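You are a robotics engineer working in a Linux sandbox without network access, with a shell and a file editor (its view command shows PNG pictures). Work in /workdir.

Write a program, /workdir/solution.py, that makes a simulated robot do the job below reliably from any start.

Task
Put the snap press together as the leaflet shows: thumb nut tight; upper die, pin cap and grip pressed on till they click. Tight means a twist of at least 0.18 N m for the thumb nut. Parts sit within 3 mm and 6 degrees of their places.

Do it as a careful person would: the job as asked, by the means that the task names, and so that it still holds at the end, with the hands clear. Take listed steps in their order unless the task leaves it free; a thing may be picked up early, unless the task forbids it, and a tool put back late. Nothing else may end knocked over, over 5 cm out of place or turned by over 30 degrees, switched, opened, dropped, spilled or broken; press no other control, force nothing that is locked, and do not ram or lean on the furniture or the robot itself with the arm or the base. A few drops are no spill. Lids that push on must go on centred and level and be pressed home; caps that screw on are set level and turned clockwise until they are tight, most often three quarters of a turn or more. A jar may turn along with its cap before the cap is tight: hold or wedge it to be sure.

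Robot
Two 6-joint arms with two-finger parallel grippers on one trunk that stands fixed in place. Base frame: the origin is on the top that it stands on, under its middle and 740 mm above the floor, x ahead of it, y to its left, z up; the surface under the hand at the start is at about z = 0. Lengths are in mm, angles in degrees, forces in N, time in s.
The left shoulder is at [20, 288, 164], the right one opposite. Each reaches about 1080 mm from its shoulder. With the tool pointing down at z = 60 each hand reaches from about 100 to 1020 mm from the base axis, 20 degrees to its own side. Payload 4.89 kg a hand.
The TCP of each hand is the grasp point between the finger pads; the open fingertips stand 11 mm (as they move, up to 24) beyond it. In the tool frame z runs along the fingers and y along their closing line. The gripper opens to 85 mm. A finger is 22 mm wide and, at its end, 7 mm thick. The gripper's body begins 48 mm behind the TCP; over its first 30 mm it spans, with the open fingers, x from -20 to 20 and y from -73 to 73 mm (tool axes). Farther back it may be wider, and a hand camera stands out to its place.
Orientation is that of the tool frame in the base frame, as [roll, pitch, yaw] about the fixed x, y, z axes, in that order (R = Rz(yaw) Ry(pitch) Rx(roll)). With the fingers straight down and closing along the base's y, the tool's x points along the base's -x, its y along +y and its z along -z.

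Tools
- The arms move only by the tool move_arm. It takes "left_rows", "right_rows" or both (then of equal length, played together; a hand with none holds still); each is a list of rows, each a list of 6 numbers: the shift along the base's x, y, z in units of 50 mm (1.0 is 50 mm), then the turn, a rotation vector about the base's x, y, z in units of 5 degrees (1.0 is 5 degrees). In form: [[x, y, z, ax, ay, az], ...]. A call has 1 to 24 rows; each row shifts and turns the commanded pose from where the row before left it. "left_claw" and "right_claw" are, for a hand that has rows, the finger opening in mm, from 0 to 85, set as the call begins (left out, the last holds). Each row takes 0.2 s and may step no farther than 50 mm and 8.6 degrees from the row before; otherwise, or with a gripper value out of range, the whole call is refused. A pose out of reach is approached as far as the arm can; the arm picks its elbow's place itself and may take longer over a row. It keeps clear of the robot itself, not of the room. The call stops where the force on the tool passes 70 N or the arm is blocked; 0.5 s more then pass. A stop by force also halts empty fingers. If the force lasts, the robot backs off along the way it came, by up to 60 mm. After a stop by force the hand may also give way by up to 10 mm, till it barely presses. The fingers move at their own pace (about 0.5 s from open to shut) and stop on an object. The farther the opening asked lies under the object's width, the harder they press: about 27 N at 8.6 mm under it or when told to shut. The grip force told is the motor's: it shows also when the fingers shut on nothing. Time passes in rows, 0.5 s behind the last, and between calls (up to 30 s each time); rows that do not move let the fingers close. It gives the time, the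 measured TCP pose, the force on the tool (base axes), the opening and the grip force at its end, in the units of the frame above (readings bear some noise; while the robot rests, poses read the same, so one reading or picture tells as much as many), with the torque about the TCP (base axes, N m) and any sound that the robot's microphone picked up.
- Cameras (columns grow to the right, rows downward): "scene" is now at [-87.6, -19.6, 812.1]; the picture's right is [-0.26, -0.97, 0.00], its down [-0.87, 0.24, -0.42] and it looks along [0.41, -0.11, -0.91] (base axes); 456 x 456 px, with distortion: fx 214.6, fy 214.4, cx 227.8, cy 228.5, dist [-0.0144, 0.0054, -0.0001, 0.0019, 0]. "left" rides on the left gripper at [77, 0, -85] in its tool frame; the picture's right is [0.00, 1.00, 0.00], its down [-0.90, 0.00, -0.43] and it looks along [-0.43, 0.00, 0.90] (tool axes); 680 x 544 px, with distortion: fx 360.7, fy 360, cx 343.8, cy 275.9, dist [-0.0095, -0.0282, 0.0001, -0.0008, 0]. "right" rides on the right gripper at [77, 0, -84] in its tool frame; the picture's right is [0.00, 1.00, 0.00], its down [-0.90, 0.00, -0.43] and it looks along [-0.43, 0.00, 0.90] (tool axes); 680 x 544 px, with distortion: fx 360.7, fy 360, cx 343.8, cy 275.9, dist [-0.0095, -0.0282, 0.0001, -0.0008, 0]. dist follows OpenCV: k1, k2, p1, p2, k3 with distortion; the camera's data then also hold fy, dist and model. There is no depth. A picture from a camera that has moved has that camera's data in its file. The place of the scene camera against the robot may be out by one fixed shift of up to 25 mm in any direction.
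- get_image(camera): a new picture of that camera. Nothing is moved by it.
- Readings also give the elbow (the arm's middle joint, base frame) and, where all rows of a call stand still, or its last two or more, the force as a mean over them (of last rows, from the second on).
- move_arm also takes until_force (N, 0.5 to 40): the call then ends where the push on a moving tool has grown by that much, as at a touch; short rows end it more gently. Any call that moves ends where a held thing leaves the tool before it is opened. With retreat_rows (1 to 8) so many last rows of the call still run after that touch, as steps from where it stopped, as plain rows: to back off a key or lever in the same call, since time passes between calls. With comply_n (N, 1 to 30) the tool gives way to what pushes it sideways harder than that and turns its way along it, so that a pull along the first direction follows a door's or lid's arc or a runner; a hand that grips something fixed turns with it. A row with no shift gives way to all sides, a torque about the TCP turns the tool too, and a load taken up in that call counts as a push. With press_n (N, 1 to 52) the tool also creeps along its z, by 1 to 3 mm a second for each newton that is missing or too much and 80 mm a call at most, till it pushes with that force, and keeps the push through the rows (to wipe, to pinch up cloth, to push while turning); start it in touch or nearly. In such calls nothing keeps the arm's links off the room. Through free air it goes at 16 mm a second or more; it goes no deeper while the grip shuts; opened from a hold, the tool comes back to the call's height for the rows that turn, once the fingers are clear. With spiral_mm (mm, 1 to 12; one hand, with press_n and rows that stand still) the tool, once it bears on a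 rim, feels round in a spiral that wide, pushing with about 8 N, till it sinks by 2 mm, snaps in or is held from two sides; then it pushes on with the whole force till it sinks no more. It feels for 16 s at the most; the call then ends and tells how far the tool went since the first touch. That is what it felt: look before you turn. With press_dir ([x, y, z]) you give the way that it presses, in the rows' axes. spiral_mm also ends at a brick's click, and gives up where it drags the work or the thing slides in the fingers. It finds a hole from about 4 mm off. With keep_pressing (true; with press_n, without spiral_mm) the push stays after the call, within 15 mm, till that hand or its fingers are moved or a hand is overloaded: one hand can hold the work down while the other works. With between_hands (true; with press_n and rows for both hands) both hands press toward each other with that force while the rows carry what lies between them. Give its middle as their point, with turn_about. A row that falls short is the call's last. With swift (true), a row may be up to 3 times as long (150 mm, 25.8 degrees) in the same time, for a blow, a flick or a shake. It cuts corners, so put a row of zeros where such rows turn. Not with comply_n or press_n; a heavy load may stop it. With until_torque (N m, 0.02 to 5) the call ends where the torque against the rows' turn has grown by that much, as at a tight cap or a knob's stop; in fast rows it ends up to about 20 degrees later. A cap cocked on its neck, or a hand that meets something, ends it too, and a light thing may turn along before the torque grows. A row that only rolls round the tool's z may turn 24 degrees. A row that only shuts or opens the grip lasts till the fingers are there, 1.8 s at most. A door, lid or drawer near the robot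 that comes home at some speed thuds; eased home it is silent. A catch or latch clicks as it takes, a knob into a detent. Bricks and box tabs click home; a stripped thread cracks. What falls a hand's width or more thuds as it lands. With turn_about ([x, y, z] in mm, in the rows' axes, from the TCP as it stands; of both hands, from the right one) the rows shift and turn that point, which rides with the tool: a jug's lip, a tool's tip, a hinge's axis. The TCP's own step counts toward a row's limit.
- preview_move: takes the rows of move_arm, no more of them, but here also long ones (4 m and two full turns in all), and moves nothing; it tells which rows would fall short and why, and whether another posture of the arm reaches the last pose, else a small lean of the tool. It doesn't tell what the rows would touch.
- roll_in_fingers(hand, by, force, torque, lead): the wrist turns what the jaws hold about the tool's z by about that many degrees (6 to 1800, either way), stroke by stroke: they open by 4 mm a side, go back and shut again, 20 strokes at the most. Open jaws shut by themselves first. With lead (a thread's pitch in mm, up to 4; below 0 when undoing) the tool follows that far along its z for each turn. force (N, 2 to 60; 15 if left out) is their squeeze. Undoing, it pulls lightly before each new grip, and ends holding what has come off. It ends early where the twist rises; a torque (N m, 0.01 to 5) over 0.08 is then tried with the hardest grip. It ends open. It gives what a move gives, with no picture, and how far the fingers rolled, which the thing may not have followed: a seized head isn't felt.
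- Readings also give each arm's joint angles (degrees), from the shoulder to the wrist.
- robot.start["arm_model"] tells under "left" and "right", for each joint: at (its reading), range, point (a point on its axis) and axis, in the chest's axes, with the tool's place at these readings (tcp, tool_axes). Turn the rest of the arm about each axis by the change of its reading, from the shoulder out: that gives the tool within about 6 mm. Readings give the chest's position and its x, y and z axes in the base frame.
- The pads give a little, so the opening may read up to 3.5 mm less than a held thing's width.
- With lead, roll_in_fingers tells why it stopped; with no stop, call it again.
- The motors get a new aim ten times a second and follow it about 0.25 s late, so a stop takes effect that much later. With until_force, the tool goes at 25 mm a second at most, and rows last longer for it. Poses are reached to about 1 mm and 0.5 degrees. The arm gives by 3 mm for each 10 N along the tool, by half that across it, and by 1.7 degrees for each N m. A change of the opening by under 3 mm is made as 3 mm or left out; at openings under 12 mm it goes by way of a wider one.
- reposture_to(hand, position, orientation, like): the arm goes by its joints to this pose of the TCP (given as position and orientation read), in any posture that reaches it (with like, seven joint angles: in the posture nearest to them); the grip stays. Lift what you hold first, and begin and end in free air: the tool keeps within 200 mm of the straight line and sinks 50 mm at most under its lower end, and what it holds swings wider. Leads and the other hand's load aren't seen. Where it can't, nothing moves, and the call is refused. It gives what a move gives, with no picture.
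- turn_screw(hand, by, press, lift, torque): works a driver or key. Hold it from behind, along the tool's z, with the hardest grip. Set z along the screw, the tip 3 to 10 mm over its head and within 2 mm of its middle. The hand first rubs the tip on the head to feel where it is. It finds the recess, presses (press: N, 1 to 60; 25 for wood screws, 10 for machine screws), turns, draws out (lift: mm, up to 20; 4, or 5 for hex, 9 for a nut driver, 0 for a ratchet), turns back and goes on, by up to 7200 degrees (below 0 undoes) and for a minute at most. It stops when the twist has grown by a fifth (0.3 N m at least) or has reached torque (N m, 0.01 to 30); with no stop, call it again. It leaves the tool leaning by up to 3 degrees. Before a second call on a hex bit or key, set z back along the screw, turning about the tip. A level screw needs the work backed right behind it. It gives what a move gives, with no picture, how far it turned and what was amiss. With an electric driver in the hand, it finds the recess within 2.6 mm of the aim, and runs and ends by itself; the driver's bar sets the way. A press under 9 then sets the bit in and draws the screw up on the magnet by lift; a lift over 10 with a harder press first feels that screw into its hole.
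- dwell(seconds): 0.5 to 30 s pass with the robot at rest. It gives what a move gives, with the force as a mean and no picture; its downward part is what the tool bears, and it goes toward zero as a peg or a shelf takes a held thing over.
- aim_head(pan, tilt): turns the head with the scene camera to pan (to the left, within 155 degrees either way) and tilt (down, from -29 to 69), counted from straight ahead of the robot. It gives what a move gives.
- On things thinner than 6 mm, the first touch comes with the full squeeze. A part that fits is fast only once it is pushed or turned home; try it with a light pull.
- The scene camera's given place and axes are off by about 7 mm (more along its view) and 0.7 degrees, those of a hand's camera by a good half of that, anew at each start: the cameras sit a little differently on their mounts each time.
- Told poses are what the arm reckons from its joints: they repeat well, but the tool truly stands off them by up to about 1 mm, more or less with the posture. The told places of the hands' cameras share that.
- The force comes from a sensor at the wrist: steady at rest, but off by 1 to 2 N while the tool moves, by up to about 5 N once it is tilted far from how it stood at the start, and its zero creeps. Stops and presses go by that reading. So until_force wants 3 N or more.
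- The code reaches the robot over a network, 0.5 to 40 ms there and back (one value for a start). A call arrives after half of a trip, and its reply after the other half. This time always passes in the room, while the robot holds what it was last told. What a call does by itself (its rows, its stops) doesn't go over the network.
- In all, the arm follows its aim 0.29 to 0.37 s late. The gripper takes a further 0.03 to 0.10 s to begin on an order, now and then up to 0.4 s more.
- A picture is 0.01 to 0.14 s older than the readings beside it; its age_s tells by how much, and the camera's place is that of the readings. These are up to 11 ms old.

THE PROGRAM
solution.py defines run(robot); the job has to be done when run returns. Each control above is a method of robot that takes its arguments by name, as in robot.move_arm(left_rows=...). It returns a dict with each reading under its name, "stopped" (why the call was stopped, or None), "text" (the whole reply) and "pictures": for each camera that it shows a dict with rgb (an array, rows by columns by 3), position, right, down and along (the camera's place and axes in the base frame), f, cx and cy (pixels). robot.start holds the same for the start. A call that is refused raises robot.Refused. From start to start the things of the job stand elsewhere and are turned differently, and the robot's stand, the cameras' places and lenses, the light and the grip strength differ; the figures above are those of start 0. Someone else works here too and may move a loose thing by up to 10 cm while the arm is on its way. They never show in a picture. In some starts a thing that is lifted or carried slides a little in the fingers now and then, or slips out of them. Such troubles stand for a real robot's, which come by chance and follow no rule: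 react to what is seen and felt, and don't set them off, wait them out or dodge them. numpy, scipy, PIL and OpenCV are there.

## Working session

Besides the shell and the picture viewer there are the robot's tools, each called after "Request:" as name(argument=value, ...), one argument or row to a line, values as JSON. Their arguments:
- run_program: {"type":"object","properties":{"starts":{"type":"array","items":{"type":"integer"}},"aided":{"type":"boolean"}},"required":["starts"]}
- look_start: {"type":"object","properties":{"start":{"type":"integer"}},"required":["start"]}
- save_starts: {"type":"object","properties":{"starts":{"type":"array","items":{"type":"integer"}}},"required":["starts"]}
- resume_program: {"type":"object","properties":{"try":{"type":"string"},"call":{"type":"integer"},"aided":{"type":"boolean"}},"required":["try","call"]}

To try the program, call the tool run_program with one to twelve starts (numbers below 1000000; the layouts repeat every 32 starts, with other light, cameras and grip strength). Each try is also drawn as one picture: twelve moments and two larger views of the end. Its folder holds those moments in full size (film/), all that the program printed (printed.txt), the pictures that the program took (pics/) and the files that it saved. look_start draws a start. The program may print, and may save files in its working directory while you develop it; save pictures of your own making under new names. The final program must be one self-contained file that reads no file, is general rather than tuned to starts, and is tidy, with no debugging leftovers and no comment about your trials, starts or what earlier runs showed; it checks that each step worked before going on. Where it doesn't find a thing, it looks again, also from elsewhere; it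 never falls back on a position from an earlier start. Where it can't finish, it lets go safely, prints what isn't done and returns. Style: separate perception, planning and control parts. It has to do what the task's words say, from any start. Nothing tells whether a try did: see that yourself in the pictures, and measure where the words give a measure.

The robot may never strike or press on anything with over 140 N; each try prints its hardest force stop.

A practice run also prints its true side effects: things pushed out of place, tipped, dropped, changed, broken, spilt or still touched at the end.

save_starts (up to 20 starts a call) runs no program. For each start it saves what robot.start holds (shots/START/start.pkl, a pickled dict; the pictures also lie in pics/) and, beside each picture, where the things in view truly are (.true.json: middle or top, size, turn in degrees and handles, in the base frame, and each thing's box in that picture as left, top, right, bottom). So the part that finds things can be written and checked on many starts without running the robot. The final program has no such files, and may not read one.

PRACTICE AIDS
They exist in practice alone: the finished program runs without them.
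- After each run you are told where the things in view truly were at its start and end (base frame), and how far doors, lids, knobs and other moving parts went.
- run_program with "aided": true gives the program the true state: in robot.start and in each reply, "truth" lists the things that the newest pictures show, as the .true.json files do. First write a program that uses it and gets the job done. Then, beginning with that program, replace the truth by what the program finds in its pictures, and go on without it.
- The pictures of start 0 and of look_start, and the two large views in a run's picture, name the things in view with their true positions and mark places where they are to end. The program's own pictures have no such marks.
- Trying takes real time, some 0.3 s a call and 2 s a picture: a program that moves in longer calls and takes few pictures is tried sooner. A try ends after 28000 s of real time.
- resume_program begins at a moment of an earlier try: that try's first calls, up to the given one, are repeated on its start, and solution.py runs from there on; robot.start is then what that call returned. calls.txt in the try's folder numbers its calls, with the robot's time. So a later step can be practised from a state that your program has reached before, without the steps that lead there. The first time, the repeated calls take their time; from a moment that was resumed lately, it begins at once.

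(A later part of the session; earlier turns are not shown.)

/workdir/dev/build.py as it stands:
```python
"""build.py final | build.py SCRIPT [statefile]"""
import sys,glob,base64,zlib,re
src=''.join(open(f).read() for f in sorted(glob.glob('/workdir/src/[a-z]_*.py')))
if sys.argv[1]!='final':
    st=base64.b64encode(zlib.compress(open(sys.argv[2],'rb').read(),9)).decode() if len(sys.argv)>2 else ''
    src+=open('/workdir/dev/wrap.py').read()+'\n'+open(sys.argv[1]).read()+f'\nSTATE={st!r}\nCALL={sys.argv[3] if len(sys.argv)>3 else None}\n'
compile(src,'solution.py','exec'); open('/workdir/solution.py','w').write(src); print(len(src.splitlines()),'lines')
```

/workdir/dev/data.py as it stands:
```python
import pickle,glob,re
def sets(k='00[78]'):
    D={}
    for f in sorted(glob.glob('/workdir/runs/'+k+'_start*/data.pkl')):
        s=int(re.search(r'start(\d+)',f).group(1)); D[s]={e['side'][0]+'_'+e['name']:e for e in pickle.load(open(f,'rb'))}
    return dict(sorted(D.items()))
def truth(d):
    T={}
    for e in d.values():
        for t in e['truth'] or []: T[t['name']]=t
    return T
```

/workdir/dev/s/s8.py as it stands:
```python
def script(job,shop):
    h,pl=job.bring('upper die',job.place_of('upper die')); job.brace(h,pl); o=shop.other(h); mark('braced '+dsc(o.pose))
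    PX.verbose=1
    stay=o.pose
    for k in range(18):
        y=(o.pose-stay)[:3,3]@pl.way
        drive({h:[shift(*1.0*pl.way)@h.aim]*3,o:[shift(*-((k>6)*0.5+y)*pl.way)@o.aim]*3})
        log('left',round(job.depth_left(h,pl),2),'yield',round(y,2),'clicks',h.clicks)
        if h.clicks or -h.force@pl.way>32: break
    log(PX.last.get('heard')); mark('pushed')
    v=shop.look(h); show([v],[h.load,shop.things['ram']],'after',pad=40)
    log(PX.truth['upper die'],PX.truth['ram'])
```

```bash
cd /workdir; cat src/c_perception.py dev/lib.py; ls runs/029_start5 runs/030_start5; tail -20 runs/030_start5/log.txt; tail -20 runs/029_start5/log.txt
```

```text
# =============================================================================
# Perception
# =============================================================================

def ramp(values, zero, one):
    return np.clip((values - zero) / (one - zero), 0, 1)


def disc(width):
    return cv2.getStructuringElement(cv2.MORPH_ELLIPSE, (width, width))


def likeness_of(colour, red, blue, image):
    """How much each pixel looks like a colour, from its log(R / G) and log(B / G)."""
    if colour == "green":
        return ramp(red, -0.05, -0.2) * ramp(blue, 0.0, -0.1)
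    if colour == "red":
        return ramp(red + blue, 0.3, 0.42)
    if colour == "brown":
        return ramp(red + blue / 2, 0.03, 0.08) * ramp(red + blue, 0.26, 0.18)
    if colour == "bench":
        return ramp(red + blue / 2, 0.08, 0.04) * ramp(red - blue, 0.14, 0.26) * ramp(red + blue, -0.4, -0.28)
    if colour == "brass":
        brass = ramp(red + blue, -0.25, -0.45) * ramp(red, -0.1, 0.0)
        glare = ramp(image[..., 1], 0.8, 0.92) * cv2.dilate(brass, disc(17))
        return np.maximum(brass, glare)
    grey = ramp(red - blue, 0.32, 0.14) * ramp(red, -0.2, -0.1)
    if colour == "paper":
        bright = ramp(image[..., 1] / np.percentile(image[..., 1], 90), 0.66, 0.76).astype(np.float32)
        return cv2.morphologyEx(grey * bright, cv2.MORPH_CLOSE, np.ones((41, 41)))
    if colour == "wire":
        shade = np.log(image[..., 1] + 0.05)
        streaks = cv2.blur(np.abs(shade - cv2.medianBlur(shade, 5)), (5, 5))
        streaks = ramp(cv2.morphologyEx(streaks, cv2.MORPH_CLOSE, disc(5)), 0.012, 0.03)
        return np.maximum(streaks, grey * 0.5) * cv2.dilate(ramp(red - blue, 0.4, 0.25), disc(5))
    return grey


BENCH = (120, 620), (-680, 680)
FLOOR = Box((-400, 1000), (-1000, 1000), (-100, -3)).solid
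BENCH_TINT = np.array([0.13, -0.27])


class Thing:
    """A rigid thing of the scene at the pose where it is believed to be."""

    def __init__(self, name, model, pose):
        self.name, self.model, self.pose = name, model, pose

    @property
    def solids(self):
        return self.model.solids.moved(self.pose)

    @property
    def centre(self):
        return carry(self.pose, self.model.centre)

    @property
    def middle(self):
        """Its own axes, set at its centre."""
        return self.pose @ shift(*self.model.centre)

    @property
    def balls(self):
        return placed(self.pose, self.model.balls)

    @property
    def is_level(self):
        """Whether its z stands upright or lies flat."""
        return not 0.01 < abs(self.pose[2, 2]) < 0.99995

    def is_near(self, pose, distance, angle):
        axes = (2,) if self.model.is_round else (0, 2)
        return (np.linalg.norm(self.centre - self.at(pose).centre) < distance
                and all(angle_between(self.pose[:3, axis], pose[:3, axis]) < angle for axis in axes))

    def at(self, pose):
        return Thing(self.name, self.model, pose)

    def about_centre(self, move):
        return self.at(self.middle @ move @ shift(*-self.model.centre))


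class Camera:
    """What is learnt about a camera: how it sits against its told pose, and its colour cast."""

    def __init__(self):
        self.pose, self.cast = SAME, None

    def balance(self, tints):
        """Takes the cast from the bench, which fills most of the camera's first picture."""
        if self.cast is None:
            offsets = tints.reshape(-1, 2)[::7] - BENCH_TINT
            counts, *bins = np.histogram2d(*offsets.T, bins=25, range=[(-0.125, 0.125)] * 2)
            peak = np.unravel_index(cv2.GaussianBlur(counts, (0, 0), 1.5).argmax(), counts.shape)
            self.cast = np.array([edges[k] + 0.005 for edges, k in zip(bins, peak)], np.float32)
        return tints - self.cast


def paint(hulls, corner, size):
    """The mask of these convex patches in a window of a picture."""
    mask = np.zeros(size[::-1], np.uint8)
    for pixels in hulls:
        cv2.fillConvexPoly(mask, cv2.convexHull(np.round((pixels - corner) * 8).astype(np.int32)), 1, shift=3)
    return mask


class Lens:
    """Where a camera stands and how it projects; hands are the grippers as they stood."""

    def __init__(self, picture, frame, hands):
        self.frame, self.hands = frame, hands
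        self.hand_solids = Solids.union([hand.solids for hand in hands]).grown(1.5)
        self.focal = np.array([picture["f"], picture.get("fy", picture["f"])])
        self.middle = np.array([picture["cx"], picture["cy"]])
        self.distortion = picture.get("dist", np.zeros(5))
        self.size = np.array(picture["rgb"].shape[1::-1])

    @property
    def eye(self):
        return self.frame[:3, 3]

    def project(self, points):
        local = carry(inverse(self.frame), points)
        flat = local[..., :2] / np.maximum(local[..., 2:], 1)
        square = np.minimum((flat ** 2).sum(-1, keepdims=True), 2)
        k1, k2, p1, p2, k3 = self.distortion
        skew = np.array([p2, p1])
        scale = 1 + square * (k1 + square * (k2 + square * k3)) + 2 * (flat @ skew)[..., None]
        return np.clip((flat * scale + square * skew) * self.focal + self.middle, -9000, 9000)

    def frames(self, pixels, border=4):
        return ((pixels > border) & (pixels < self.size - 1 - border)).all(-1)

    def hulls(self, thing):
        """The thing's pieces that lie ahead of the camera, as pixels."""
        pieces = (carry(thing.pose, corners) for corners in thing.model.hulls)
        return [self.project(piece) for piece in pieces if ((piece - self.eye) @ self.frame[:3, 2]).min() > 3]

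    def silhouette(self, things):
        return paint([hull for thing in things for hull in self.hulls(thing)], (0, 0), self.size)

    def outline(self, thing, others):
        """Points, pixels and pixel normals of the edges of a thing that can be seen."""
        edges = thing.model.outline(carry(inverse(thing.pose), self.eye))
        points = carry(thing.pose, edges[:, :3])
        pixels = self.project(points)
        blockers = (others.grown(-1) + self.hand_solids).in_line(thing.centre, self.eye, thing.model.radius)
        seen = self.frames(pixels) & ~blockers.hide(points, self.eye)
        points, pixels = points[seen], pixels[seen]
        tangents = unit(self.project(points + 0.2 * edges[seen, 3:] @ thing.pose[:3, :3].T) - pixels)
        return points, pixels, tangents[:, ::-1] * (-1, 1)


def sample(image, pixels):
    pixels = pixels.astype(np.float32)
    return cv2.remap(image, pixels[..., 0], pixels[..., 1], cv2.INTER_CUBIC if image.ndim == 3 else cv2.INTER_LINEAR,
                     borderMode=cv2.BORDER_REPLICATE)


class View(Lens):
    """A picture; pose is the small error with which the arm held the camera for it."""

    def __init__(self, picture, camera, hands, pads):
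        self.pads = pads
        self.told = shift(*picture["position"])
        self.told[:3, :3] = Rotation.from_matrix(
            np.column_stack([picture[axis] for axis in ("right", "down", "along")])).as_matrix()
        self.camera, self.pose = camera, SAME
        super().__init__(picture, None, hands)
        self.refresh()
        self.image = cv2.GaussianBlur(picture["rgb"].astype(np.float32) / 255, (0, 0), 0.7)
        logs = np.log(cv2.GaussianBlur(self.image, (0, 0), 0.7) + 0.025)
        self.tints = camera.balance(logs[..., ::2] - logs[..., 1:2])
        self._likeness = {}

    def covered(self):
        """The pixels that the robot's hands take up."""
        return self.silhouette(self.hands)

    def refresh(self):
        self.frame = self.told @ self.camera.pose @ self.pose

    def likeness(self, colour):
        if colour not in self._likeness:
            self._likeness[colour] = likeness_of(colour, self.tints[..., 0], self.tints[..., 1], self.image)
        return self._likeness[colour]

    def cross_sections(self, thing, pixels, normals, steps):
        """Along each normal: how strong an edge there is, and how the thing's colour ends there."""
        tangents = normals[:, ::-1] * (-1, 1)
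        lines = pixels[:, None] + normals[:, None] * steps[:, None]
        shades = sum(sample(self.image, lines + aside * tangents[:, None]) for aside in (-1.2, 0, 1.2)) / 3
        slopes = np.linalg.norm(np.gradient(shades, steps, axis=1), axis=2)
        slopes /= np.sqrt(shades.mean((1, 2)) + 0.02)[:, None]
        inside = sample(self.silhouette([thing]), pixels[:, None] + normals[:, None] * np.array([[-2.0], [2.0]]))
        outward = inside[:, :1].astype(float) - inside[:, 1:]
        width = round(4 / (steps[1] - steps[0]))
        kernel = np.r_[np.ones(width), 0, -np.ones(width)][None] / width
        fall = cv2.filter2D(sample(self.likeness(thing.model.colour), lines), -1, kernel,
                            borderType=cv2.BORDER_REPLICATE)
        return slopes, fall * outward

    def match(self, thing, pixels, normals, reach):
        """How far along each normal the edge really lies, and how much to trust that."""
        steps = np.arange(-reach - 4, reach + 4.1, 0.5)
        slopes, fall = self.cross_sections(thing, pixels, normals, steps)
        peaks = (slopes >= np.roll(slopes, 1, 1)) & (slopes > np.roll(slopes, -1, 1)) & (np.abs(steps) <= reach)
        quality = peaks * slopes / (slopes + 0.08) * np.maximum(0.5 + fall, 0.1)
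        best = np.clip((quality * np.exp(-(steps / reach) ** 2)).argmax(1), 1, len(steps) - 2)
        rows = np.arange(len(best))
        before, top, after = (slopes[rows, best + k] for k in (-1, 0, 1))
        fine = np.clip((before - after) / np.minimum(2 * (before - 2 * top + after), -1e-9), -0.5, 0.5)
        return steps[best] + 0.5 * fine, quality[rows, best] * (top > 0.025)


SLACK = (0.5, 0.5, 0.5, 0.08, 0.08, 0.08)
BETWEEN_ARMS = (1, 1, 1, 0.12, 0.12, 0.12)
ON_BENCH = (10, 10, 0, 0, 0, 10)


def solids_of(things):
    return Solids.union([thing.solids for thing in things])


def sightings(thing, views, known):
    """What a fit of a thing rests on: each view, with the solids that may hide the thing in it."""
    others = solids_of(other for other in known if other.name != thing.name)
    return [(view, thing, others) for view in views]


def fit(seen, freedoms, reaches=(6, 4, 3, 2, 2)):
    """Adjusts poses so that the edges of the things seen fall on the edges in the pictures.

    A freedom is (owner, spreads) or (owner, spreads, frame): the owner's pose may
    shift along and turn about the frame's axes by about so much.  Owners are
    things, cameras or views.
    """
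    owners = [freedom[0] for freedom in freedoms]
    frames = [freedom[2] if len(freedom) > 2 else freedom[0].middle if isinstance(freedom[0], Thing) else None
              for freedom in freedoms]
    firsts = [owner.pose for owner in owners]
    firmness = 1 / np.maximum(np.concatenate([freedom[1] for freedom in freedoms]), 1e-4) ** 2
    change = np.zeros(6 * len(owners))
    for reach in reaches:
        equations = []
        for view, thing, others in seen:
            points, pixels, normals = view.outline(thing, others)
            if len(points) < 4:
                continue
            local = carry(inverse(view.frame), points)
            sideways = normals * view.focal / local[:, 2:]
            pull = np.column_stack([sideways, -(sideways * local[:, :2]).sum(1) / local[:, 2]]) @ view.frame[:3, :3].T
            rates = np.zeros((len(points), len(change)))
            for k, owner in enumerate(owners):
                if owner in (thing, view, view.camera):
                    frame, sign = (frames[k], 1) if owner is thing else (view.frame, -1)
                    origin = carry(frame, change[6 * k:6 * k + 3] * (owner is thing))
                    twist = np.radians(np.cross(points - origin, pull))
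                    rates[:, 6 * k:6 * k + 6] = sign * np.hstack([pull @ frame[:3, :3], twist @ frame[:3, :3]])
            equations.append((rates, *view.match(thing, pixels, normals, reach)))
        if not equations:
            return
        rates, offsets, trust = (np.concatenate(part) for part in zip(*equations))
        step = np.zeros_like(change)
        for width in (reach, reach / 2, reach / 3, reach / 3):
            weights = trust / (1 + ((offsets - rates @ step) / width) ** 2) ** 2 / max(1, reach / 3) ** 2
            step = np.linalg.solve(rates.T @ (rates * weights[:, None]) + np.diag(firmness),
                                   rates.T @ (weights * offsets) - firmness * change)
        change += step
        for owner, frame, first, amounts in zip(owners, frames, firsts, change.reshape(-1, 6)):
            move = shift(*amounts[:3]) @ turn(*amounts[3:])
            owner.pose = first @ move if frame is None else frame @ move @ inverse(frame) @ first
        for view, _, _ in seen:
            view.refresh()


def sharpness(seen):
    """From 0 to 1, how well the pictures bear out the edges of the things seen."""
    grades = []
    for view, thing, others in seen:
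        _, pixels, normals = view.outline(thing, others)
        if len(pixels) >= 4:
            steps = np.arange(-5, 5.1, 0.5)
            slopes, _ = view.cross_sections(thing, pixels, normals, steps)
            close = slopes[:, np.abs(steps) <= 0.6].max(1)
            beside = np.median(slopes[:, np.abs(steps) > 1.6], axis=1)
            grades += list(np.clip((close - beside) / (close + 0.04), 0, 1))
    return sum(grades) / (len(grades) + 5)


def calibrate(press, views, known):
    """Learns the pose of the press and how the cameras sit, from the press and the finger pads."""
    seen = sightings(press, views, known)
    cameras = list(dict.fromkeys(view.camera for view in views))
    freedoms = [(press, (5, 5, 0, 0, 0, 3))] + [(camera, (3, 3, 7, 0.4, 0.4, 0.4)) for camera in cameras]
    fit(seen, freedoms, (16, 12, 8, 6, 4, 3))
    fingers = [copy.copy(view) for view in views]
    for view in fingers:
        view.hand_solids = Solids()
    fit(seen + [(view, view.pads, Solids()) for view in fingers],
        freedoms + [(view, SLACK) for view in views], (6, 4, 3, 2, 2, 2))
    return min(sharpness([sighting]) for sighting in seen)


def follow_up(thing, views, known):
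    """Corrects the pose of a thing that lies still by the last of these views; tells whether it is there."""
    lean = 0.2 if thing.is_level and abs(thing.pose[2, 2]) > 0.5 else 2
    spreads = (2, 2, 1, lean, lean, 0 if thing.model.is_round else 2)
    fit(sightings(thing, views, known), [(thing, spreads)] + [(view, SLACK) for view in views[:-1]])
    return sharpness(sightings(thing, views[-1:], known)) > 0.25


class Patches:
    """The patches of one colour in a view that no known thing accounts for."""

    def __init__(self, view, colour, known):
        taken = view.silhouette([thing for thing in known if (thing.model.colour == "brown") == (colour == "brown")])
        self.view = view
        self.open = 1 - cv2.dilate(taken | view.covered, disc(5)).astype(np.float32)
        self.map = cv2.morphologyEx(view.likeness(colour), cv2.MORPH_CLOSE, disc(3)) * self.open
< truncated lines 324-333 >
...np.zeros(widths.shape)
        for size in np.unique(sizes[shown]):
            inner, outer = (cv2.blur(self.map, (round(math.exp(0.3 * size) * times) | 1,) * 2) for times in (0.8, 2.2))
            scores += (shown & (sizes == size)) * sample(inner - outer, pixels)
        return scores

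    def overlap(self, thing):
        """The areas that the thing's silhouette and the patches there have in common, and in all."""
        hulls = self.view.hulls(thing)
        pixels = np.vstack(hulls or [np.full((1, 2), -99)])
        border = int(np.clip(0.15 * np.ptp(pixels, axis=0).min(), 6, 40))
        low = np.clip(pixels.min(0) - border - 2, 0, self.view.size).astype(int)
        high = np.clip(pixels.max(0) + border + 2, 0, self.view.size).astype(int)
        if (high <= low).any():
            return 0, 0
        window = np.s_[low[1]:high[1], low[0]:high[0]]
        mask = paint(hulls, low, high - low)
        rim = cv2.dilate(mask, np.ones((2 * border + 1,) * 2, np.uint8)) - mask
        return ((self.map[window] * mask).sum(),
                ((0.2 + 0.8 * self.open[window]) * mask + self.map[window] * rim).sum())


def overlap(thing, patches):
    common, either = np.sum([patch.overlap(thing) for patch in patches], axis=0)
    return common / (either + 1)


def climb(thing, patches, spreads):
    """Shifts and turns a thing, as far as its spreads let it, to where it overlaps best."""
    best = overlap(thing, patches)
    moves = [move for move, free in zip(np.diag([thing.model.radius / 12 + 1.5] * 3 + [9] * 3), spreads) if free]
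    for scale, move, sign in itertools.product((1, 0.4), moves * 2, (1, -1)):
        step = shift(*sign * scale * move[:3]) @ turn(*sign * scale * move[3:])
        for _ in range(8):
            moved = thing.about_centre(step)
            score = overlap(moved, patches)
            if score <= best:
                break
            thing, best = moved, score
    return best, thing


def spots(patches, girth, region, count):
    """Places in a region (three spans) where the views agree on a patch about so thick."""
    step = max(3.0, girth / 8)
    grid = np.stack(np.meshgrid(spread(*region[0], step), spread(*region[1], step), spread(*region[2], 2 * step)), -1)
    grid = grid.reshape(len(grid), -1, 3)
    seen = sum((patch.shows(grid) for patch in patches), np.zeros(grid.shape[:2]))
    scores = sum(patch.blobs(grid, girth) for patch in patches) / (seen + 1.0) * (seen >= min(2, len(patches)))
    scores, grid, found = scores[scores > 0.04], grid[scores > 0.04], []
    while len(found) < count and len(scores):
        found.append(grid[scores.argmax()])
        apart = np.linalg.norm((grid - found[-1])[:, :2], axis=1) > girth * 0.45
        scores, grid = scores[apart], grid[apart]
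    return found


def likely_turns(model, upright_only):
    if upright_only:
        return [turn(0, 0, yaw) for yaw in (range(-30, 31, 10) if model is LEAFLET else range(0, 360, 15))]
    if model.is_round:
        return [turn(0, 0, yaw) @ turn(0, tilt, 0) for tilt, step in
                ((0, 360), (25, 60), (50, 30), (75, 22), (90, 22), (105, 22), (130, 45), (180, 360))
                for yaw in range(0, 360, step)]
    return [turn(0, 0, yaw) @ turn(*lean) for yaw in range(0, 180, 10)
            for lean in ((0, 0, 0), (30, 0, 0), (-30, 0, 0), (90, 0, 0), (0, 90, 0))]


def by_score(entries, count):
    return sorted(entries, key=lambda entry: -entry[0])[:count]


def search(thing, views, known, region, upright_only=False, tried=()):
    """Looks for a thing in a region; gives (merit, thing) for the best poses, the best first.

    Poses to be tried besides may be given.  A merit runs from 0 to 1.
    """
    model, known = thing.model, [other for other in known if other.name != thing.name]
    spreads = ON_BENCH if upright_only else (10, 10, 10, 20, 20, 0 if model.is_round else 20)
    patches = [Patches(view, model.colour, known) for view in views]
    blockers = solids_of(known).grown(-3)

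    def witnesses(point):
        clear = [patch for patch in patches if patch.shows(point[None, None]).all()
                 and (upright_only or not blockers.hide(point[None] + 5 * UP, patch.view.eye).all())]
        return sorted(clear, key=lambda patch: np.linalg.norm(patch.view.eye - point))[:4] or patches

    rough = []
    for spot in spots(patches, model.girth, region, 16 if np.ptp(region[0]) > 99 and not upright_only else 8):
        near = witnesses(spot)
        guesses = (thing.at(shift(*spot) @ turned @ shift(*-model.centre))
                   for turned in likely_turns(model, upright_only))
        rough += by_score(((overlap(guess, near), guess, near) for guess in guesses), 6)
    climbed = by_score([(*climb(guess, near, spreads), near) for _, guess, near in by_score(rough, 14)], 8)
    if climbed and model.is_round:
        _, best, near = climbed[0]
        for axis in (UP, best.pose[:3, 2] * (1, 1, 0) + 1e-6):
            level = thing.at(shift(*best.centre) @ pointing(axis) @ shift(*-model.centre))
            climbed.append((*climb(level, near, spreads[:3]), near))
    results = []
    for _, guess, near in climbed + [(0, thing.at(pose), witnesses(thing.at(pose).centre)) for pose in tried]:
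        for twin in map(guess.about_centre, model.twins):
            seen = sightings(twin, [patch.view for patch in near], known)
            stands = model.is_round and twin.is_level and abs(twin.pose[2, 2]) > 0.5
            fit(seen, [(twin, (10, 10, 10, 0, 0, 0) if stands else spreads)], (8, 5, 4, 3, 2))
            stayed = any(twin.is_near(pose, 5, 5) for pose in tried)
            sunk = 0 if upright_only or stayed else -(blockers + FLOOR).clearance(twin.balls, 0)
            askew = 0.25 < abs(twin.pose[2, 2]) < 0.98
            merit = (overlap(twin, near) + 2 * sharpness(seen)) / 3
            results.append((merit - 0.02 * sunk - 0.03 * askew + 0.02 * stands + 0.04 * stayed, twin))
    return by_score(results, len(results))


def distinct(results, count):
    """The best of the results of a search that lie apart."""
    kept = []
    for merit, thing in results:
        if merit > 0.25 and all(np.linalg.norm(thing.centre - other.centre) > 30 for other in kept):
            kept.append(thing)
    return kept[:count]


def heaps(views, known):
    """Columns around what else lies on the bench: the places where no view shows the bare top."""
    cell = 12.0
    grid = np.stack(np.meshgrid(np.arange(*BENCH[0], cell), np.arange(*BENCH[1], cell), np.arange(6, 90, cell)), -1)
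    strange, plain = 0, 0
    for view in views:
        pixels = view.project(grid.reshape(len(grid), -1, 3))
        tall = view.silhouette([thing for thing in known if thing.centre[2] > 80]) | view.covered
        shown = view.frames(pixels) & (sample(cv2.dilate(tall, disc(15)), pixels) == 0)
        usual = np.maximum(view.likeness("bench"), cv2.dilate(view.silhouette(known), disc(7)))
        usual = sample(usual, pixels) > 0.5
        strange, plain = strange + (shown & ~usual), plain + (shown & usual)
    filled = ((strange >= 2) & (plain <= strange / 4)).reshape(grid.shape[:3])
    ground = cv2.morphologyEx(filled[..., 0].astype(np.uint8), cv2.MORPH_OPEN, np.ones((3, 3), np.uint8))
    heights = ground * np.cumprod(filled, axis=2).sum(2) * cell
    return Solids.union([Solids.one(shift(*grid[i, j, 0, :2], 0), (cell / 2, cell / 2, heights[i, j]), False)
                         for i, j in np.argwhere(heights)])
import glob,sys,time,pickle,re,os
sys.path.insert(0,'/workdir/dev')
_src=''.join(open(f).read() for f in sorted(glob.glob('/workdir/src/[a-z]_*.py')))
open('/tmp/all.py','w').write(_src)
exec(compile(_src,'/tmp/all.py','exec'))
from data import *
from PIL import Image
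np.set_printoptions(precision=2,suppress=True,linewidth=160)
ALL={**MODELS,'press':PRESS,'press board':PRESS_BOARD,'small board':SMALL_BOARD,'lever board':LEVER_BOARD,'leaflet':LEAFLET}
def mkviews(d):
    cams={'left':Camera(),'right':Camera()}; V={}
    for n,e in d.items():
        v=View(e['picture'],cams[e['side']],[Thing('hand',hand_model(round(e['opening']),False),e['pose'])],Thing('pads',pad_model(e['opening']),e['pose'])); v.tool=e['pose']; v.name=n; v.opening=e['opening']; V[n]=v
    return cams,V
def rundir(k): return glob.glob(f'/workdir/runs/{k}*')[0]
class Run:
    """shots of a dev run: view(n) and things(n)"""
    def __init__(s,k):
        s.dir=rundir(k); s.shots={e['n']:e for e in pickle.load(open(s.dir+'/shots.pkl','rb'))}
        s.cams={}
        for e in s.shots.values():
            c=s.cams.setdefault(e['side'],Camera()); c.pose=e['cam']; c.cast=e['cast']
        s.files={}
        for side in('left','right'):
            fs=sorted((f for f in glob.glob(s.dir+f'/pics/*_{side}.png')),key=lambda f:int(os.path.basename(f).split('_')[0]))
            ns=[n for n,e in s.shots.items() if e['side']==side]
            s.files.update(zip(ns,fs[len(fs)-len(ns):]))
    def view(s,n):
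        e=s.shots[n]; pic=dict(e['picture'],rgb=np.array(Image.open(s.files[n]).convert('RGB')))
        p,o=e['hands'][e['side']]
        v=View(pic,s.cams[e['side']],[Thing(d,hand_model(round(q[1]),d!=e['side']),q[0]) for d,q in e['hands'].items()],Thing('pads',pad_model(o),p)); v.n=n; v.side=e['side']; v.tool=p; return v
    def things(s,n): return {k:Thing(k,ALL[k],p) for k,p in s.shots[n]['things'].items()}
    def truth(s,n): return {t['name']:t for t in s.shots[n]['truth'] or []}
def six(p): return np.r_[p[:3,3],rotation_vector(p)]
def tile(v,things,others=None,size=300,pad=10,label='',focus=None):
    others=others or Solids(); P=[]
    for t in things: P.append(v.outline(t,Solids.union([others]+[o.solids for o in things if o is not t]))[1])
    uv=np.vstack(P); f=v.project(carry(focus.pose,np.vstack(focus.model.hulls))) if focus else uv
    if not len(f): return np.zeros((size,size,3),np.uint8)
    c=(f.min(0)+f.max(0))/2; S=size/((f.max(0)-f.min(0)).max()+2*pad)
    M=np.array([[S,0,size/2-S*c[0]],[0,S,size/2-S*c[1]]])
    im=cv2.warpAffine((255*np.clip(v.image,0,1)**.75).astype(np.uint8),M,(size,size),flags=cv2.INTER_CUBIC)
    for q in uv:
        x,y=np.round(M[:,:2]@q+M[:,2]).astype(int)
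        if 0<x<size and 0<y<size: im[y-1:y+1,x-1:x+1]=(255,0,255)
    cv2.putText(im,label,(3,14),0,.45,(0,255,255)); return im
def sheet(ims,out,cols):
    ims=list(ims)
    while len(ims)%cols: ims.append(np.zeros_like(ims[0]))
    Image.fromarray(np.vstack([np.hstack(ims[i:i+cols]) for i in range(0,len(ims),cols)])).save(out)
def dsc(P): return f'h{math.degrees(math.atan2(P[1,2],P[0,2])):.0f} t{angle_between(P[:3,2],-UP):.0f} cam{"up" if P[2,0]>=0 else "dn"}'
class FakeHand:
    def __init__(s,side,pose,opening): s.side,s.pose,s.opening,s.load,s.held=side,pose,opening,None,SAME
def shop_of(path,openings=(85,85)):
    st=pickle.load(open(path,'rb')); s=Workshop.__new__(Workshop)
    s.things={n:Thing(n,ALL[n],p) for n,p in st['things'].items()}; s.clutter=Solids(st['clutter']); vars(s).update(st['shop'])
    s.hands={}
    for (d,q),o in zip(st['hands'].items(),openings):
        h=s.hands[d]=FakeHand(d,q['aim'],o); h.held=q['held']; h.load=s.things.get(q['load'])
        if h.load: h.opening=PARTS[h.load.name].width
    j=Assembly(s); vars(j).update(st['job']); return j,s
def tune(build,params,name,pose,V,known,free=(2,2,0,0,0,0),steps=(.6,.3,.15),rounds=2):
    """coordinate search of model dims on mean fit residual"""
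    def score(p):
        t=Thing(name,build(*p),pose)
        for v in V: v.pose=SAME; v.refresh()
        seen=sightings(t,V,known); fit(seen,[(t,free)]+[(v,(.3,.3,.3,.05,.05,.05)) for v in V],(3,2,2))
        tot=n=0
        for v,_,o in seen:
            _,px,nr=v.outline(t,o)
            if len(px)>3:
                off,q=v.match(t,px,nr,2.5); tot+=(q*np.exp(-(off/.7)**2)).sum(); n+=len(px)
        return tot/n,t
    p=list(params); best,t=score(p)
    for st in steps:
        for k in list(range(len(p)))*rounds:
            for sg in(1,-1):
                q=list(p); q[k]+=sg*st; s,u=score(q)
                if s>best: best,p,t=s,q,u; break
    print(name,np.round(p,2),round(best,3),six(t.pose)); return t
runs/029_start5:
calls.txt
film
film.png
log.txt
pics
printed.txt
shots.pkl
solution.py
state480.pkl
state486.pkl
state504.pkl
tiles0.jpg

runs/030_start5:
calls.txt
film
film.png
log.txt
printed.txt
shots.pkl
solution.py
#471 t885   slide left -1.62 F[ 0.6  2.2 -1.5]
#473 t888 Traceback (most recent call last):
  File "solution.py", line 2172, in run
    try: script(JOB,JOB.shop)
         ~~~~~~^^^^^^^^^^^^^^
  File "solution.py", line 2177, in script
    h,pl=job.make_ready('upper die'); o=shop.other(h); mark('braced '+dsc(o.pose))
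         ~~~~~~~~~~~~~~^^^^^^^^^^^^^
  File "solution.py", line 1985, in make_ready
    raise Trouble(f"there is no room for both hands at the {name}")
<run_path>.Trouble: there is no room for both hands at the upper die

#473 t888 end
#497 t938 left -261.22 yield 0.0 clicks 0
#498 t939    [move_arm] {} l:p[330.6 479.  361.6] F[-0.2  0.  -0.5] T[-0.01 -0.04  0.  ] o13.7 g43.8 r:p[328.1  -4.7 193.7] F[ 1.2 -1.   6.1] T[0.02 0.11 0.02] o0.0 g35.3 stop= 
#498 t939 left -262.32 yield -0.1 clicks 0
#499 t940    [move_arm] {} l:p[330.6 478.9 362.5] F[ 0.   0.  -0.4] T[ 0.   -0.02 -0.01] o13.7 g44.0 r:p[328.1  -4.6 193.7] F[ 0.9 -1.2  6.8] T[0.07 0.11 0.04] o0.0 g35.2 stop= 
#499 t940 left -263.22 yield -0.1 clicks 0
#500 t941    [move_arm] {} l:p[330.7 479.1 363.4] F[ 0.1  0.1 -1. ] T[-0.03  0.   -0.01] o13.7 g44.6 r:p[328.1  -4.6 193.7] F[ 1.1 -1.4  8.8] T[0.   0.15 0.02] o0.0 g35.2 stop= 
#500 t941 left -264.13 yield -0.1 clicks 0
#501 t943    [move_arm] {} l:p[330.7 479.2 364.4] F[ 0.2 -0.2 -0.7] T[ 0.01  0.02 -0.01] o13.7 g44.0 r:p[328.1  -4.5 193.7] F[ 0.6 -1.6  9.2] T[0.03 0.08 0.03] o0.0 g34.9 stop= 
#501 t943 left -265.13 yield -0.1 clicks 0
#502 t944    [move_arm] {} l:p[330.6 479.  366.1] F[ 0.  -0.1 -0.6] T[-0.01 -0.01 -0.01] o13.7 g43.3 r:p[328.1  -4.5 193.7] F[ 0.6 -1.5  8.8] T[0.01 0.08 0.02] o0.0 g35.7 stop= 
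#502 t944 left -266.82 yield -0.1 clicks 0
#503 t945    [move_arm] {} l:p[330.6 478.9 367. ] F[ 0.1 -0.2 -0.7] T[ 0.02  0.   -0.01] o13.7 g43.2 r:p[328.1  -4.5 193.7] F[ 0.3 -2.  11.5] T[-0.02  0.1   0.01] o0.0 g35.3 stop= 
#503 t945 left -267.72 yield -0.1 clicks 0
#504 t946    [move_arm] {} l:p[330.3 478.9 367.9] F[-0.2  0.1 -0.4] T[-0.02 -0.02 -0.01] o13.7 g44.0 r:p[328.1  -4.5 193.7] F[ 0.3 -2.  11.4] T[-0.02  0.1   0.02] o0.0 g35.2 stop= 
#504 t946 left -268.62 yield -0.1 clicks 0
#504 t946 None
#504 t946 == state pushed
#505 t947    [move_arm] {} l:p[330.3 478.8 367.9] F[ 0.   0.2 -0.5] T[-0.04 -0.01 -0.02] o13.7 g44.2 stop= 
#506 t947 {'name': 'upper die', 'centre': [322.0, 479.0, 348.0], 'size': [14.0, 14.0, 16.0], 'yaw': 96.0, 'tilt': 130, 'foot_top_z': [337.0, 359.0]} {'name': 'ram', 'centre': [330.0, -4.0, 125.0], 'size': [25.0, 25.0, 90.0], 'yaw': 50.0, 'tilt': 180, 'foot_top_z': [80.0, 170.0]}
#506 t947 end
```

```bash
cd /workdir; cat /tmp/t20.py; python3 dev/build.py dev/s/s8.py runs/025_start5/state429.pkl
```

```text
exec(open('/workdir/dev/lib.py').read())
job,shop=shop_of('/workdir/runs/025_start5/state429.pkl')
dy=float(sys.argv[1]); M=shift(0,dy,0)
for t in shop.things.values(): t.pose=M@t.pose
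shop.clutter=shop.clutter.moved(M)
def mv(t,pl):
    t0=time.time(); ob=shop.obstacles(t); near=shop.nearest_hand(t.centre)
    r=plan_move(t,[near.side,shop.other(near).side],pl,shop.boards,ob)
    if r is None: print(t.name,None,list(pl.helpers),time.time()-t0); t.pose=pl.pose; return
    side,g,goal=r
    q=plan_seat(t.name,side,g,goal,ob)[1]; S=Space(side,ob,PARTS[t.name].width,8)
    tip=carry(g,(0,0,24))
    print(t.name,side,goal.host.name,q.pose[:3,3].round(),'tip r,h',round(np.hypot(*tip[:2]),1),round(tip[2],1),'slant',round(angle_between(g[:3,2],-UP)),dsc(t.pose@g),dsc(q.pose@g),[round(float(S.hand_gap(x@g)),1) for x in (t.pose,q.pose,q.poised)],round(time.time()-t0,1))
    t.pose=q.pose
    if goal is not pl: t.pose=shift(0,0,-1.5)@t.pose; mv(t,pl)
    elif t.name in BACKS:
        o=shop.other(shop.hands[side]); b=next(job.braces(o,t.name,pl,ob+arm_solids(side,q.pose@g,20)+arm_solids(side,q.poised@g,20)),None); print('     brace',b is not None and dsc(b))
for n in ['upper die','press lever','pivot pin','pin cap','lever grip']: mv(shop.things[n],job.place_of(n))
2192 lines
```

Request:
resume_program(
  try="025_start5",
  call=429,
  aided=true,
)

```text
start 5: the program ran to its end; ended at 995 s after 97 calls; force stops 0; side effects: sp is still touched; sp ram is still touched; sp punch is still touched; picture: runs/031_start5/film.png
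truly, at the start (base frame, mm): lower die middle [388.0, 224.0, 31.0], turned 93.0 degrees; edge guide middle [357.0, -256.0, 29.0], turned 2.0 degrees; guide bushing middle [257.0, 258.0, 27.0], turned 147.0 degrees; return spring middle [301.0, 205.0, 21.0], turned 13.0 degrees; ram middle [383.0, 314.0, 53.0], turned 93.0 degrees; press lever middle [431.0, -233.0, 40.0], turned -88.0 degrees; pivot pin middle [275.0, -183.0, 34.0], turned 92.0 degrees; thumb nut middle [216.0, 399.0, 8.0], turned 38.0 degrees; upper die middle [268.0, 218.0, 16.0], turned 93.0 degrees; pin cap middle [313.0, -258.0, 15.0], turned 156.0 degrees; lever grip middle [316.0, -399.0, 12.0], turned 115.0 degrees; press leaflet middle [585.0, -240.0, 133.0], turned -90.0 degrees; small neck band middle [500.0, 347.0, 2.0], its own corners [[465.0, 268.0, 1.0], [531.0, 267.0, 1.0], [534.0, 268.0, 2.0], [468.0, 268.0, 3.0]], 56% lying open; lever board middle [357.0, -251.0, 15.0], turned -88.0 degrees; press frame middle [330.0, 30.0, 98.0], turned -90.0 degrees; small parts board middle [325.0, 266.0, 15.0], turned -87.0 degrees
truly, at the end (base frame, mm): lower die middle [330.0, -5.0, 44.0], turned 50.0 degrees; edge guide middle [325.0, 36.0, 41.0], turned -90.0 degrees; guide bushing middle [330.0, -5.0, 121.0], turned 113.0 degrees; return spring middle [330.0, -4.0, 147.0], turned -15.0 degrees; ram middle [330.0, -4.0, 126.0], turned 50.0 degrees; press lever middle [432.0, -231.0, 40.0], turned -88.0 degrees; pivot pin middle [275.0, -183.0, 34.0], turned 93.0 degrees; thumb nut middle [260.0, 35.0, 42.0], turned -142.0 degrees; upper die middle [329.0, -4.0, 79.0], turned 143.0 degrees; pin cap middle [315.0, -257.0, 15.0], turned 157.0 degrees; lever grip middle [316.0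, -399.0, 12.0], turned 115.0 degrees; press frame middle [330.0, 30.0, 98.0], turned -90.0 degrees; lever board middle [358.0, -249.0, 15.0], turned -87.0 degrees; small parts board middle [326.0, 266.0, 15.0], turned -87.0 degrees; press leaflet middle [585.0, -240.0, 133.0], turned -90.0 degrees; small neck band middle [500.0, 347.0, 2.0], its own corners [[465.0, 268.0, 1.0], [531.0, 267.0, 1.0], [534.0, 268.0, 2.0], [468.0, 268.0, 3.0]], 56% lying open
```

```bash
cd /workdir; cut -c1-330 runs/031_start5/log.txt
```

```text
#436 t791   search 0.77 upper die c[268.27 218.31  15.58] ax[-0.  0. -1.] err[ 0.27  0.31 -0.42] tilt 180 2s
#436 t791   plan left to small board tip r1.3 h7.0 pick h170 t40 camup 36s
#439 t824   follow 0.73 d[-0.16 -0.21 -0.18] upper die c[268.11 218.1   15.4 ] ax[-0.  0. -1.] err[ 0.11  0.1  -0.6 ] tilt 180
#445 t831   follow 0.82 d[ 0.22 -0.13 -0.18] upper die c[268.33 217.97  15.22] ax[-0.  0. -1.] err[ 0.33 -0.03 -0.78] tilt 180
#451 t840   picked upper die opening 13.2 cpu 0s
#451 t840 == state picked upper die
#453 t847    [move_arm] {'until_force': 4} l:p[242.3 248.3  32.4] F[ 0.5  2.5 -1.1] T[-0.13 -0.11 -0.17] o13.2 g44.2 stop=stopped in row 11 (left hand): ASKED 
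#453 t847   slide left -1.00 F[ 0.5  2.5 -1.1]
#461 t858   search 0.70 upper die c[252.35 265.15  14.29] ax[ 0.68  0.73 -0.  ] err[ 0.35  1.15 -0.71] tilt 90 2s
#461 t858   plan left to small board tip r3.0 h6.2 pick h139 t5 camup 29s
#464 t890   follow 0.46 d[-0.11  0.07 -0.39] upper die c[252.24 265.21  13.9 ] ax[0.67 0.74 0.  ] err[ 0.24  1.21 -1.1 ] tilt 90
#468 t895   follow 0.52 d[0.36 0.05 0.24] upper die c[252.6  265.26  14.15] ax[0.66 0.75 0.  ] err[ 0.6   1.26 -0.85] tilt 90
#471 t898   picked upper die opening 13.7 cpu 0s
#471 t898 == state picked upper die
#473 t902   slide left -1.82 F[0.1 0.2 0.3]
#481 t910   search 0.70 upper die c[254.26 262.97  14.38] ax[ 0.67  0.74 -0.01] err[ 0.26  0.97 -0.62] tilt 90 2s
#481 t910   plan left to ram tip r2.7 h15.5 pick h47 t40 camup 12s
#486 t933   follow 0.47 d[-1.   -0.51 -0.3 ] upper die c[253.26 262.46  14.07] ax[0.67 0.75 0.01] err[-0.74  0.46 -0.93] tilt 90
#490 t938   follow 0.55 d[-0.19  0.03 -0.43] upper die c[253.06 262.5   13.65] ax[0.67 0.75 0.01] err[-0.94  0.5  -1.35] tilt 90
#494 t943   picked upper die opening 13.7 cpu 1s
#494 t943 == state picked upper die
#502 t962   press [0.51, 0.52] [329.54  30.61   0.23  -0.04   0.01  -0.2 ] [330.0, 30.0, 98.0]
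#502 t962   gauge 0.54 h-170 t50 camdn views 2 d[ 0.9  -0.02 -0.73] r[-0.01 -1.06  0.03] slack [0. 0. 0.] [ 0.97 -0.24  0.11] upper die c[332.    -5.06  69.23] ax[-0.02 -0.   -1.  ] err[ 0.   -0.06  0.23] tilt 179 | host [  0.43 -34.48  80.24]
#507 t973    [move_arm] {'until_force': 3} r:p[329.7  -4.7 193.9] F[2.2 0.4 0. ] T[0.   0.27 0.04] o0.0 g35.6 stop=stopped in row 7 (right hand): ASKED 
#507 t973 == state braced h45 t0 camdn
#508 t974    [move_arm] {} l:p[349.6  -0.1  78.9] F[ 0.3 -0.8  1.5] T[ 0.08 -0.16  0.06] o13.7 g43.8 r:p[329.7  -4.7 193.9] F[ 1.9  0.1 -0.3] T[0.04 0.23 0.04] o0.0 g35.3 stop= 
#508 t974 left 7.67 yield 0.0 clicks 0
#509 t976    [move_arm] {} l:p[349.7  -0.3  79.6] F[ 0.3 -0.6  0.9] T[ 0.05 -0.1   0.08] o13.7 g43.7 r:p[329.7  -4.7 193.9] F[ 1.5  0.  -0.2] T[0.03 0.18 0.04] o0.0 g36.0 stop= 
#509 t976 left 6.97 yield 0.0 clicks 0
#510 t977    [move_arm] {} l:p[349.6  -0.1  80.8] F[ 0.2 -0.6  1.1] T[ 0.06 -0.14  0.09] o13.7 g44.0 r:p[329.7  -4.7 193.9] F[ 1.4  0.  -0.2] T[0.04 0.19 0.04] o0.0 g35.1 stop= 
#510 t977 left 5.77 yield 0.0 clicks 0
#511 t978    [move_arm] {} l:p[349.5  -0.1  81.6] F[ 0.1 -0.8  1. ] T[ 0.07 -0.13  0.07] o13.7 g43.8 r:p[329.7  -4.7 193.9] F[ 1.9  0.1 -0.2] T[0.02 0.24 0.04] o0.0 g35.1 stop= 
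#511 t978 left 4.97 yield 0.0 clicks 0
#512 t980    [move_arm] {} l:p[349.5  -0.1  82.5] F[-0.1 -0.4  1.1] T[ 0.03 -0.16  0.11] o13.7 g44.0 r:p[329.6  -4.7 193.9] F[ 1.4  0.1 -0.2] T[0.02 0.18 0.03] o0.0 g35.7 stop= 
#512 t980 left 4.07 yield 0.0 clicks 0
#513 t981    [move_arm] {} l:p[349.5  -0.3  84.1] F[ 0.3 -1.   0.8] T[ 0.06 -0.1   0.08] o13.7 g44.0 r:p[329.6  -4.7 193.9] F[ 1.3  0.5 -0.1] T[-0.04  0.16  0.04] o0.0 g34.8 stop= 
#513 t981 left 2.47 yield 0.0 clicks 0
#514 t982    [move_arm] {} l:p[349.4  -0.3  84.9] F[ 0.1 -0.7  0.5] T[ 0.05 -0.14  0.09] o13.7 g43.6 r:p[329.6  -4.7 193.9] F[ 1.6  0.1 -0.7] T[0.02 0.21 0.04] o0.0 g35.0 stop= 
#514 t982 left 1.67 yield 0.0 clicks 0
#515 t983    [move_arm] {} l:p[349.3  -0.3  85.2] F[ 0.  -1.1 -2.9] T[ 0.07 -0.17  0.07] o13.7 g43.9 r:p[330.2  -4.7 194.1] F[1.  0.5 2.6] T[-0.13  0.24  0.03] o0.0 g35.5 stop= 
#515 t983 left 1.41 yield 0.0 clicks 0
#516 t984    [move_arm] {} l:p[349.   -0.5  85.9] F[ 0.2 -0.6 -4.7] T[ 0.08 -0.21  0.07] o13.7 g43.8 r:p[330.7  -4.4 194.8] F[0.8 0.5 3.7] T[-0.14  0.19  0.05] o0.0 g35.3 stop= 
#516 t984 left 0.74 yield 0.2 clicks 0
#517 t986    [move_arm] {} l:p[349.4  -0.6  85.8] F[ 0.1 -0.6 -8.4] T[ 0.09 -0.27  0.06] o13.7 g44.3 r:p[330.3  -4.3 194.5] F[ 0.2 -0.9  7.4] T[-0.03  0.19  0.04] o0.0 g35.3 stop= 
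#517 t986 left 0.88 yield 0.9 clicks 0
#518 t987    [move_arm] {} l:p[348.6  -0.6  86.2] F[  0.2  -0.5 -10.9] T[ 0.11 -0.36  0.05] o13.7 g43.4 r:p[330.7  -4.2 194.7] F[ 0.9 -0.8 10.1] T[-0.08  0.23  0.04] o0.0 g35.2 stop= 
#518 t987 left 0.51 yield 0.6 clicks 0
#519 t988    [move_arm] {} l:p[349.   -0.7  86.7] F[  1.6  -0.1 -14.6] T[ 0.07 -0.35  0.1 ] o13.7 g44.0 r:p[330.2  -3.9 194.5] F[-0.1 -1.1 13.9] T[-0.12  0.24  0.03] o0.0 g33.7 stop= {'heard': 'snap'}
#519 t988 left 0.01 yield 0.8 clicks 0
#520 t990    [move_arm] {} l:p[349.1  -0.9  86.9] F[  1.1  -0.4 -16.4] T[ 0.09 -0.39  0.08] o13.7 g43.8 r:p[330.5  -3.9 194.7] F[-0.8 -1.5 15.2] T[-0.21  0.24  0.04] o0.0 g34.0 stop= 
#520 t990 left -0.15 yield 0.6 clicks 0
#521 t991    [move_arm] {} l:p[348.8  -0.8  87. ] F[  1.2  -3.6 -20.8] T[ 0.12 -0.47  0.12] o13.7 g43.3 r:p[330.7  -4.1 194.6] F[-1.3 -3.  19.4] T[-0.17  0.32  0.04] o0.0 g35.4 stop= 
#521 t991 left -0.22 yield 0.8 clicks 0
#522 t992    [move_arm] {} l:p[348.8  -0.8  87.1] F[  2.6  -0.7 -24.9] T[ 0.1  -0.57  0.09] o13.7 g44.0 r:p[330.5  -4.1 194.5] F[-0.1 -2.7 21. ] T[-0.2   0.28  0.02] o0.0 g33.9 stop= 
#522 t992 left -0.28 yield 0.7 clicks 0
#523 t993    [move_arm] {} l:p[348.8  -0.8  87.1] F[  3.3  -1.1 -28.6] T[ 0.08 -0.53  0.05] o13.7 g44.5 r:p[330.8  -4.1 194.5] F[-1.9 -3.9 24.2] T[-0.18  0.39  0.03] o0.0 g34.1 stop= 
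#523 t993 left -0.28 yield 0.6 clicks 0
#524 t995    [move_arm] {} l:p[348.8  -0.8  87.1] F[  4.1  -1.  -32.1] T[ 0.03 -0.63  0.1 ] o13.7 g43.7 r:p[330.6  -4.1 194.4] F[-1.1 -3.6 26.4] T[-0.21  0.3   0.03] o0.0 g34.1 stop= 
#524 t995 left -0.21 yield 0.6 clicks 0
#524 t995 None
#524 t995 == state pushed
#525 t996    [move_arm] {} l:p[348.8  -0.8  87.1] F[  4.4  -1.2 -32.1] T[ 0.06 -0.61  0.06] o13.7 g43.5 stop= 
#526 t996 {'name': 'upper die', 'centre': [329.0, -4.0, 79.0], 'size': [14.0, 14.0, 16.0], 'yaw': 143.0, 'tilt': 179, 'foot_top_z': [70.0, 87.0]} {'name': 'ram', 'centre': [330.0, -4.0, 126.0], 'size': [25.0, 25.0, 90.0], 'yaw': 50.0, 'tilt': 179, 'foot_top_z': [80.0, 171.0]}
#526 t996 end
```

View /workdir/runs/031_start5/tiles0.jpg

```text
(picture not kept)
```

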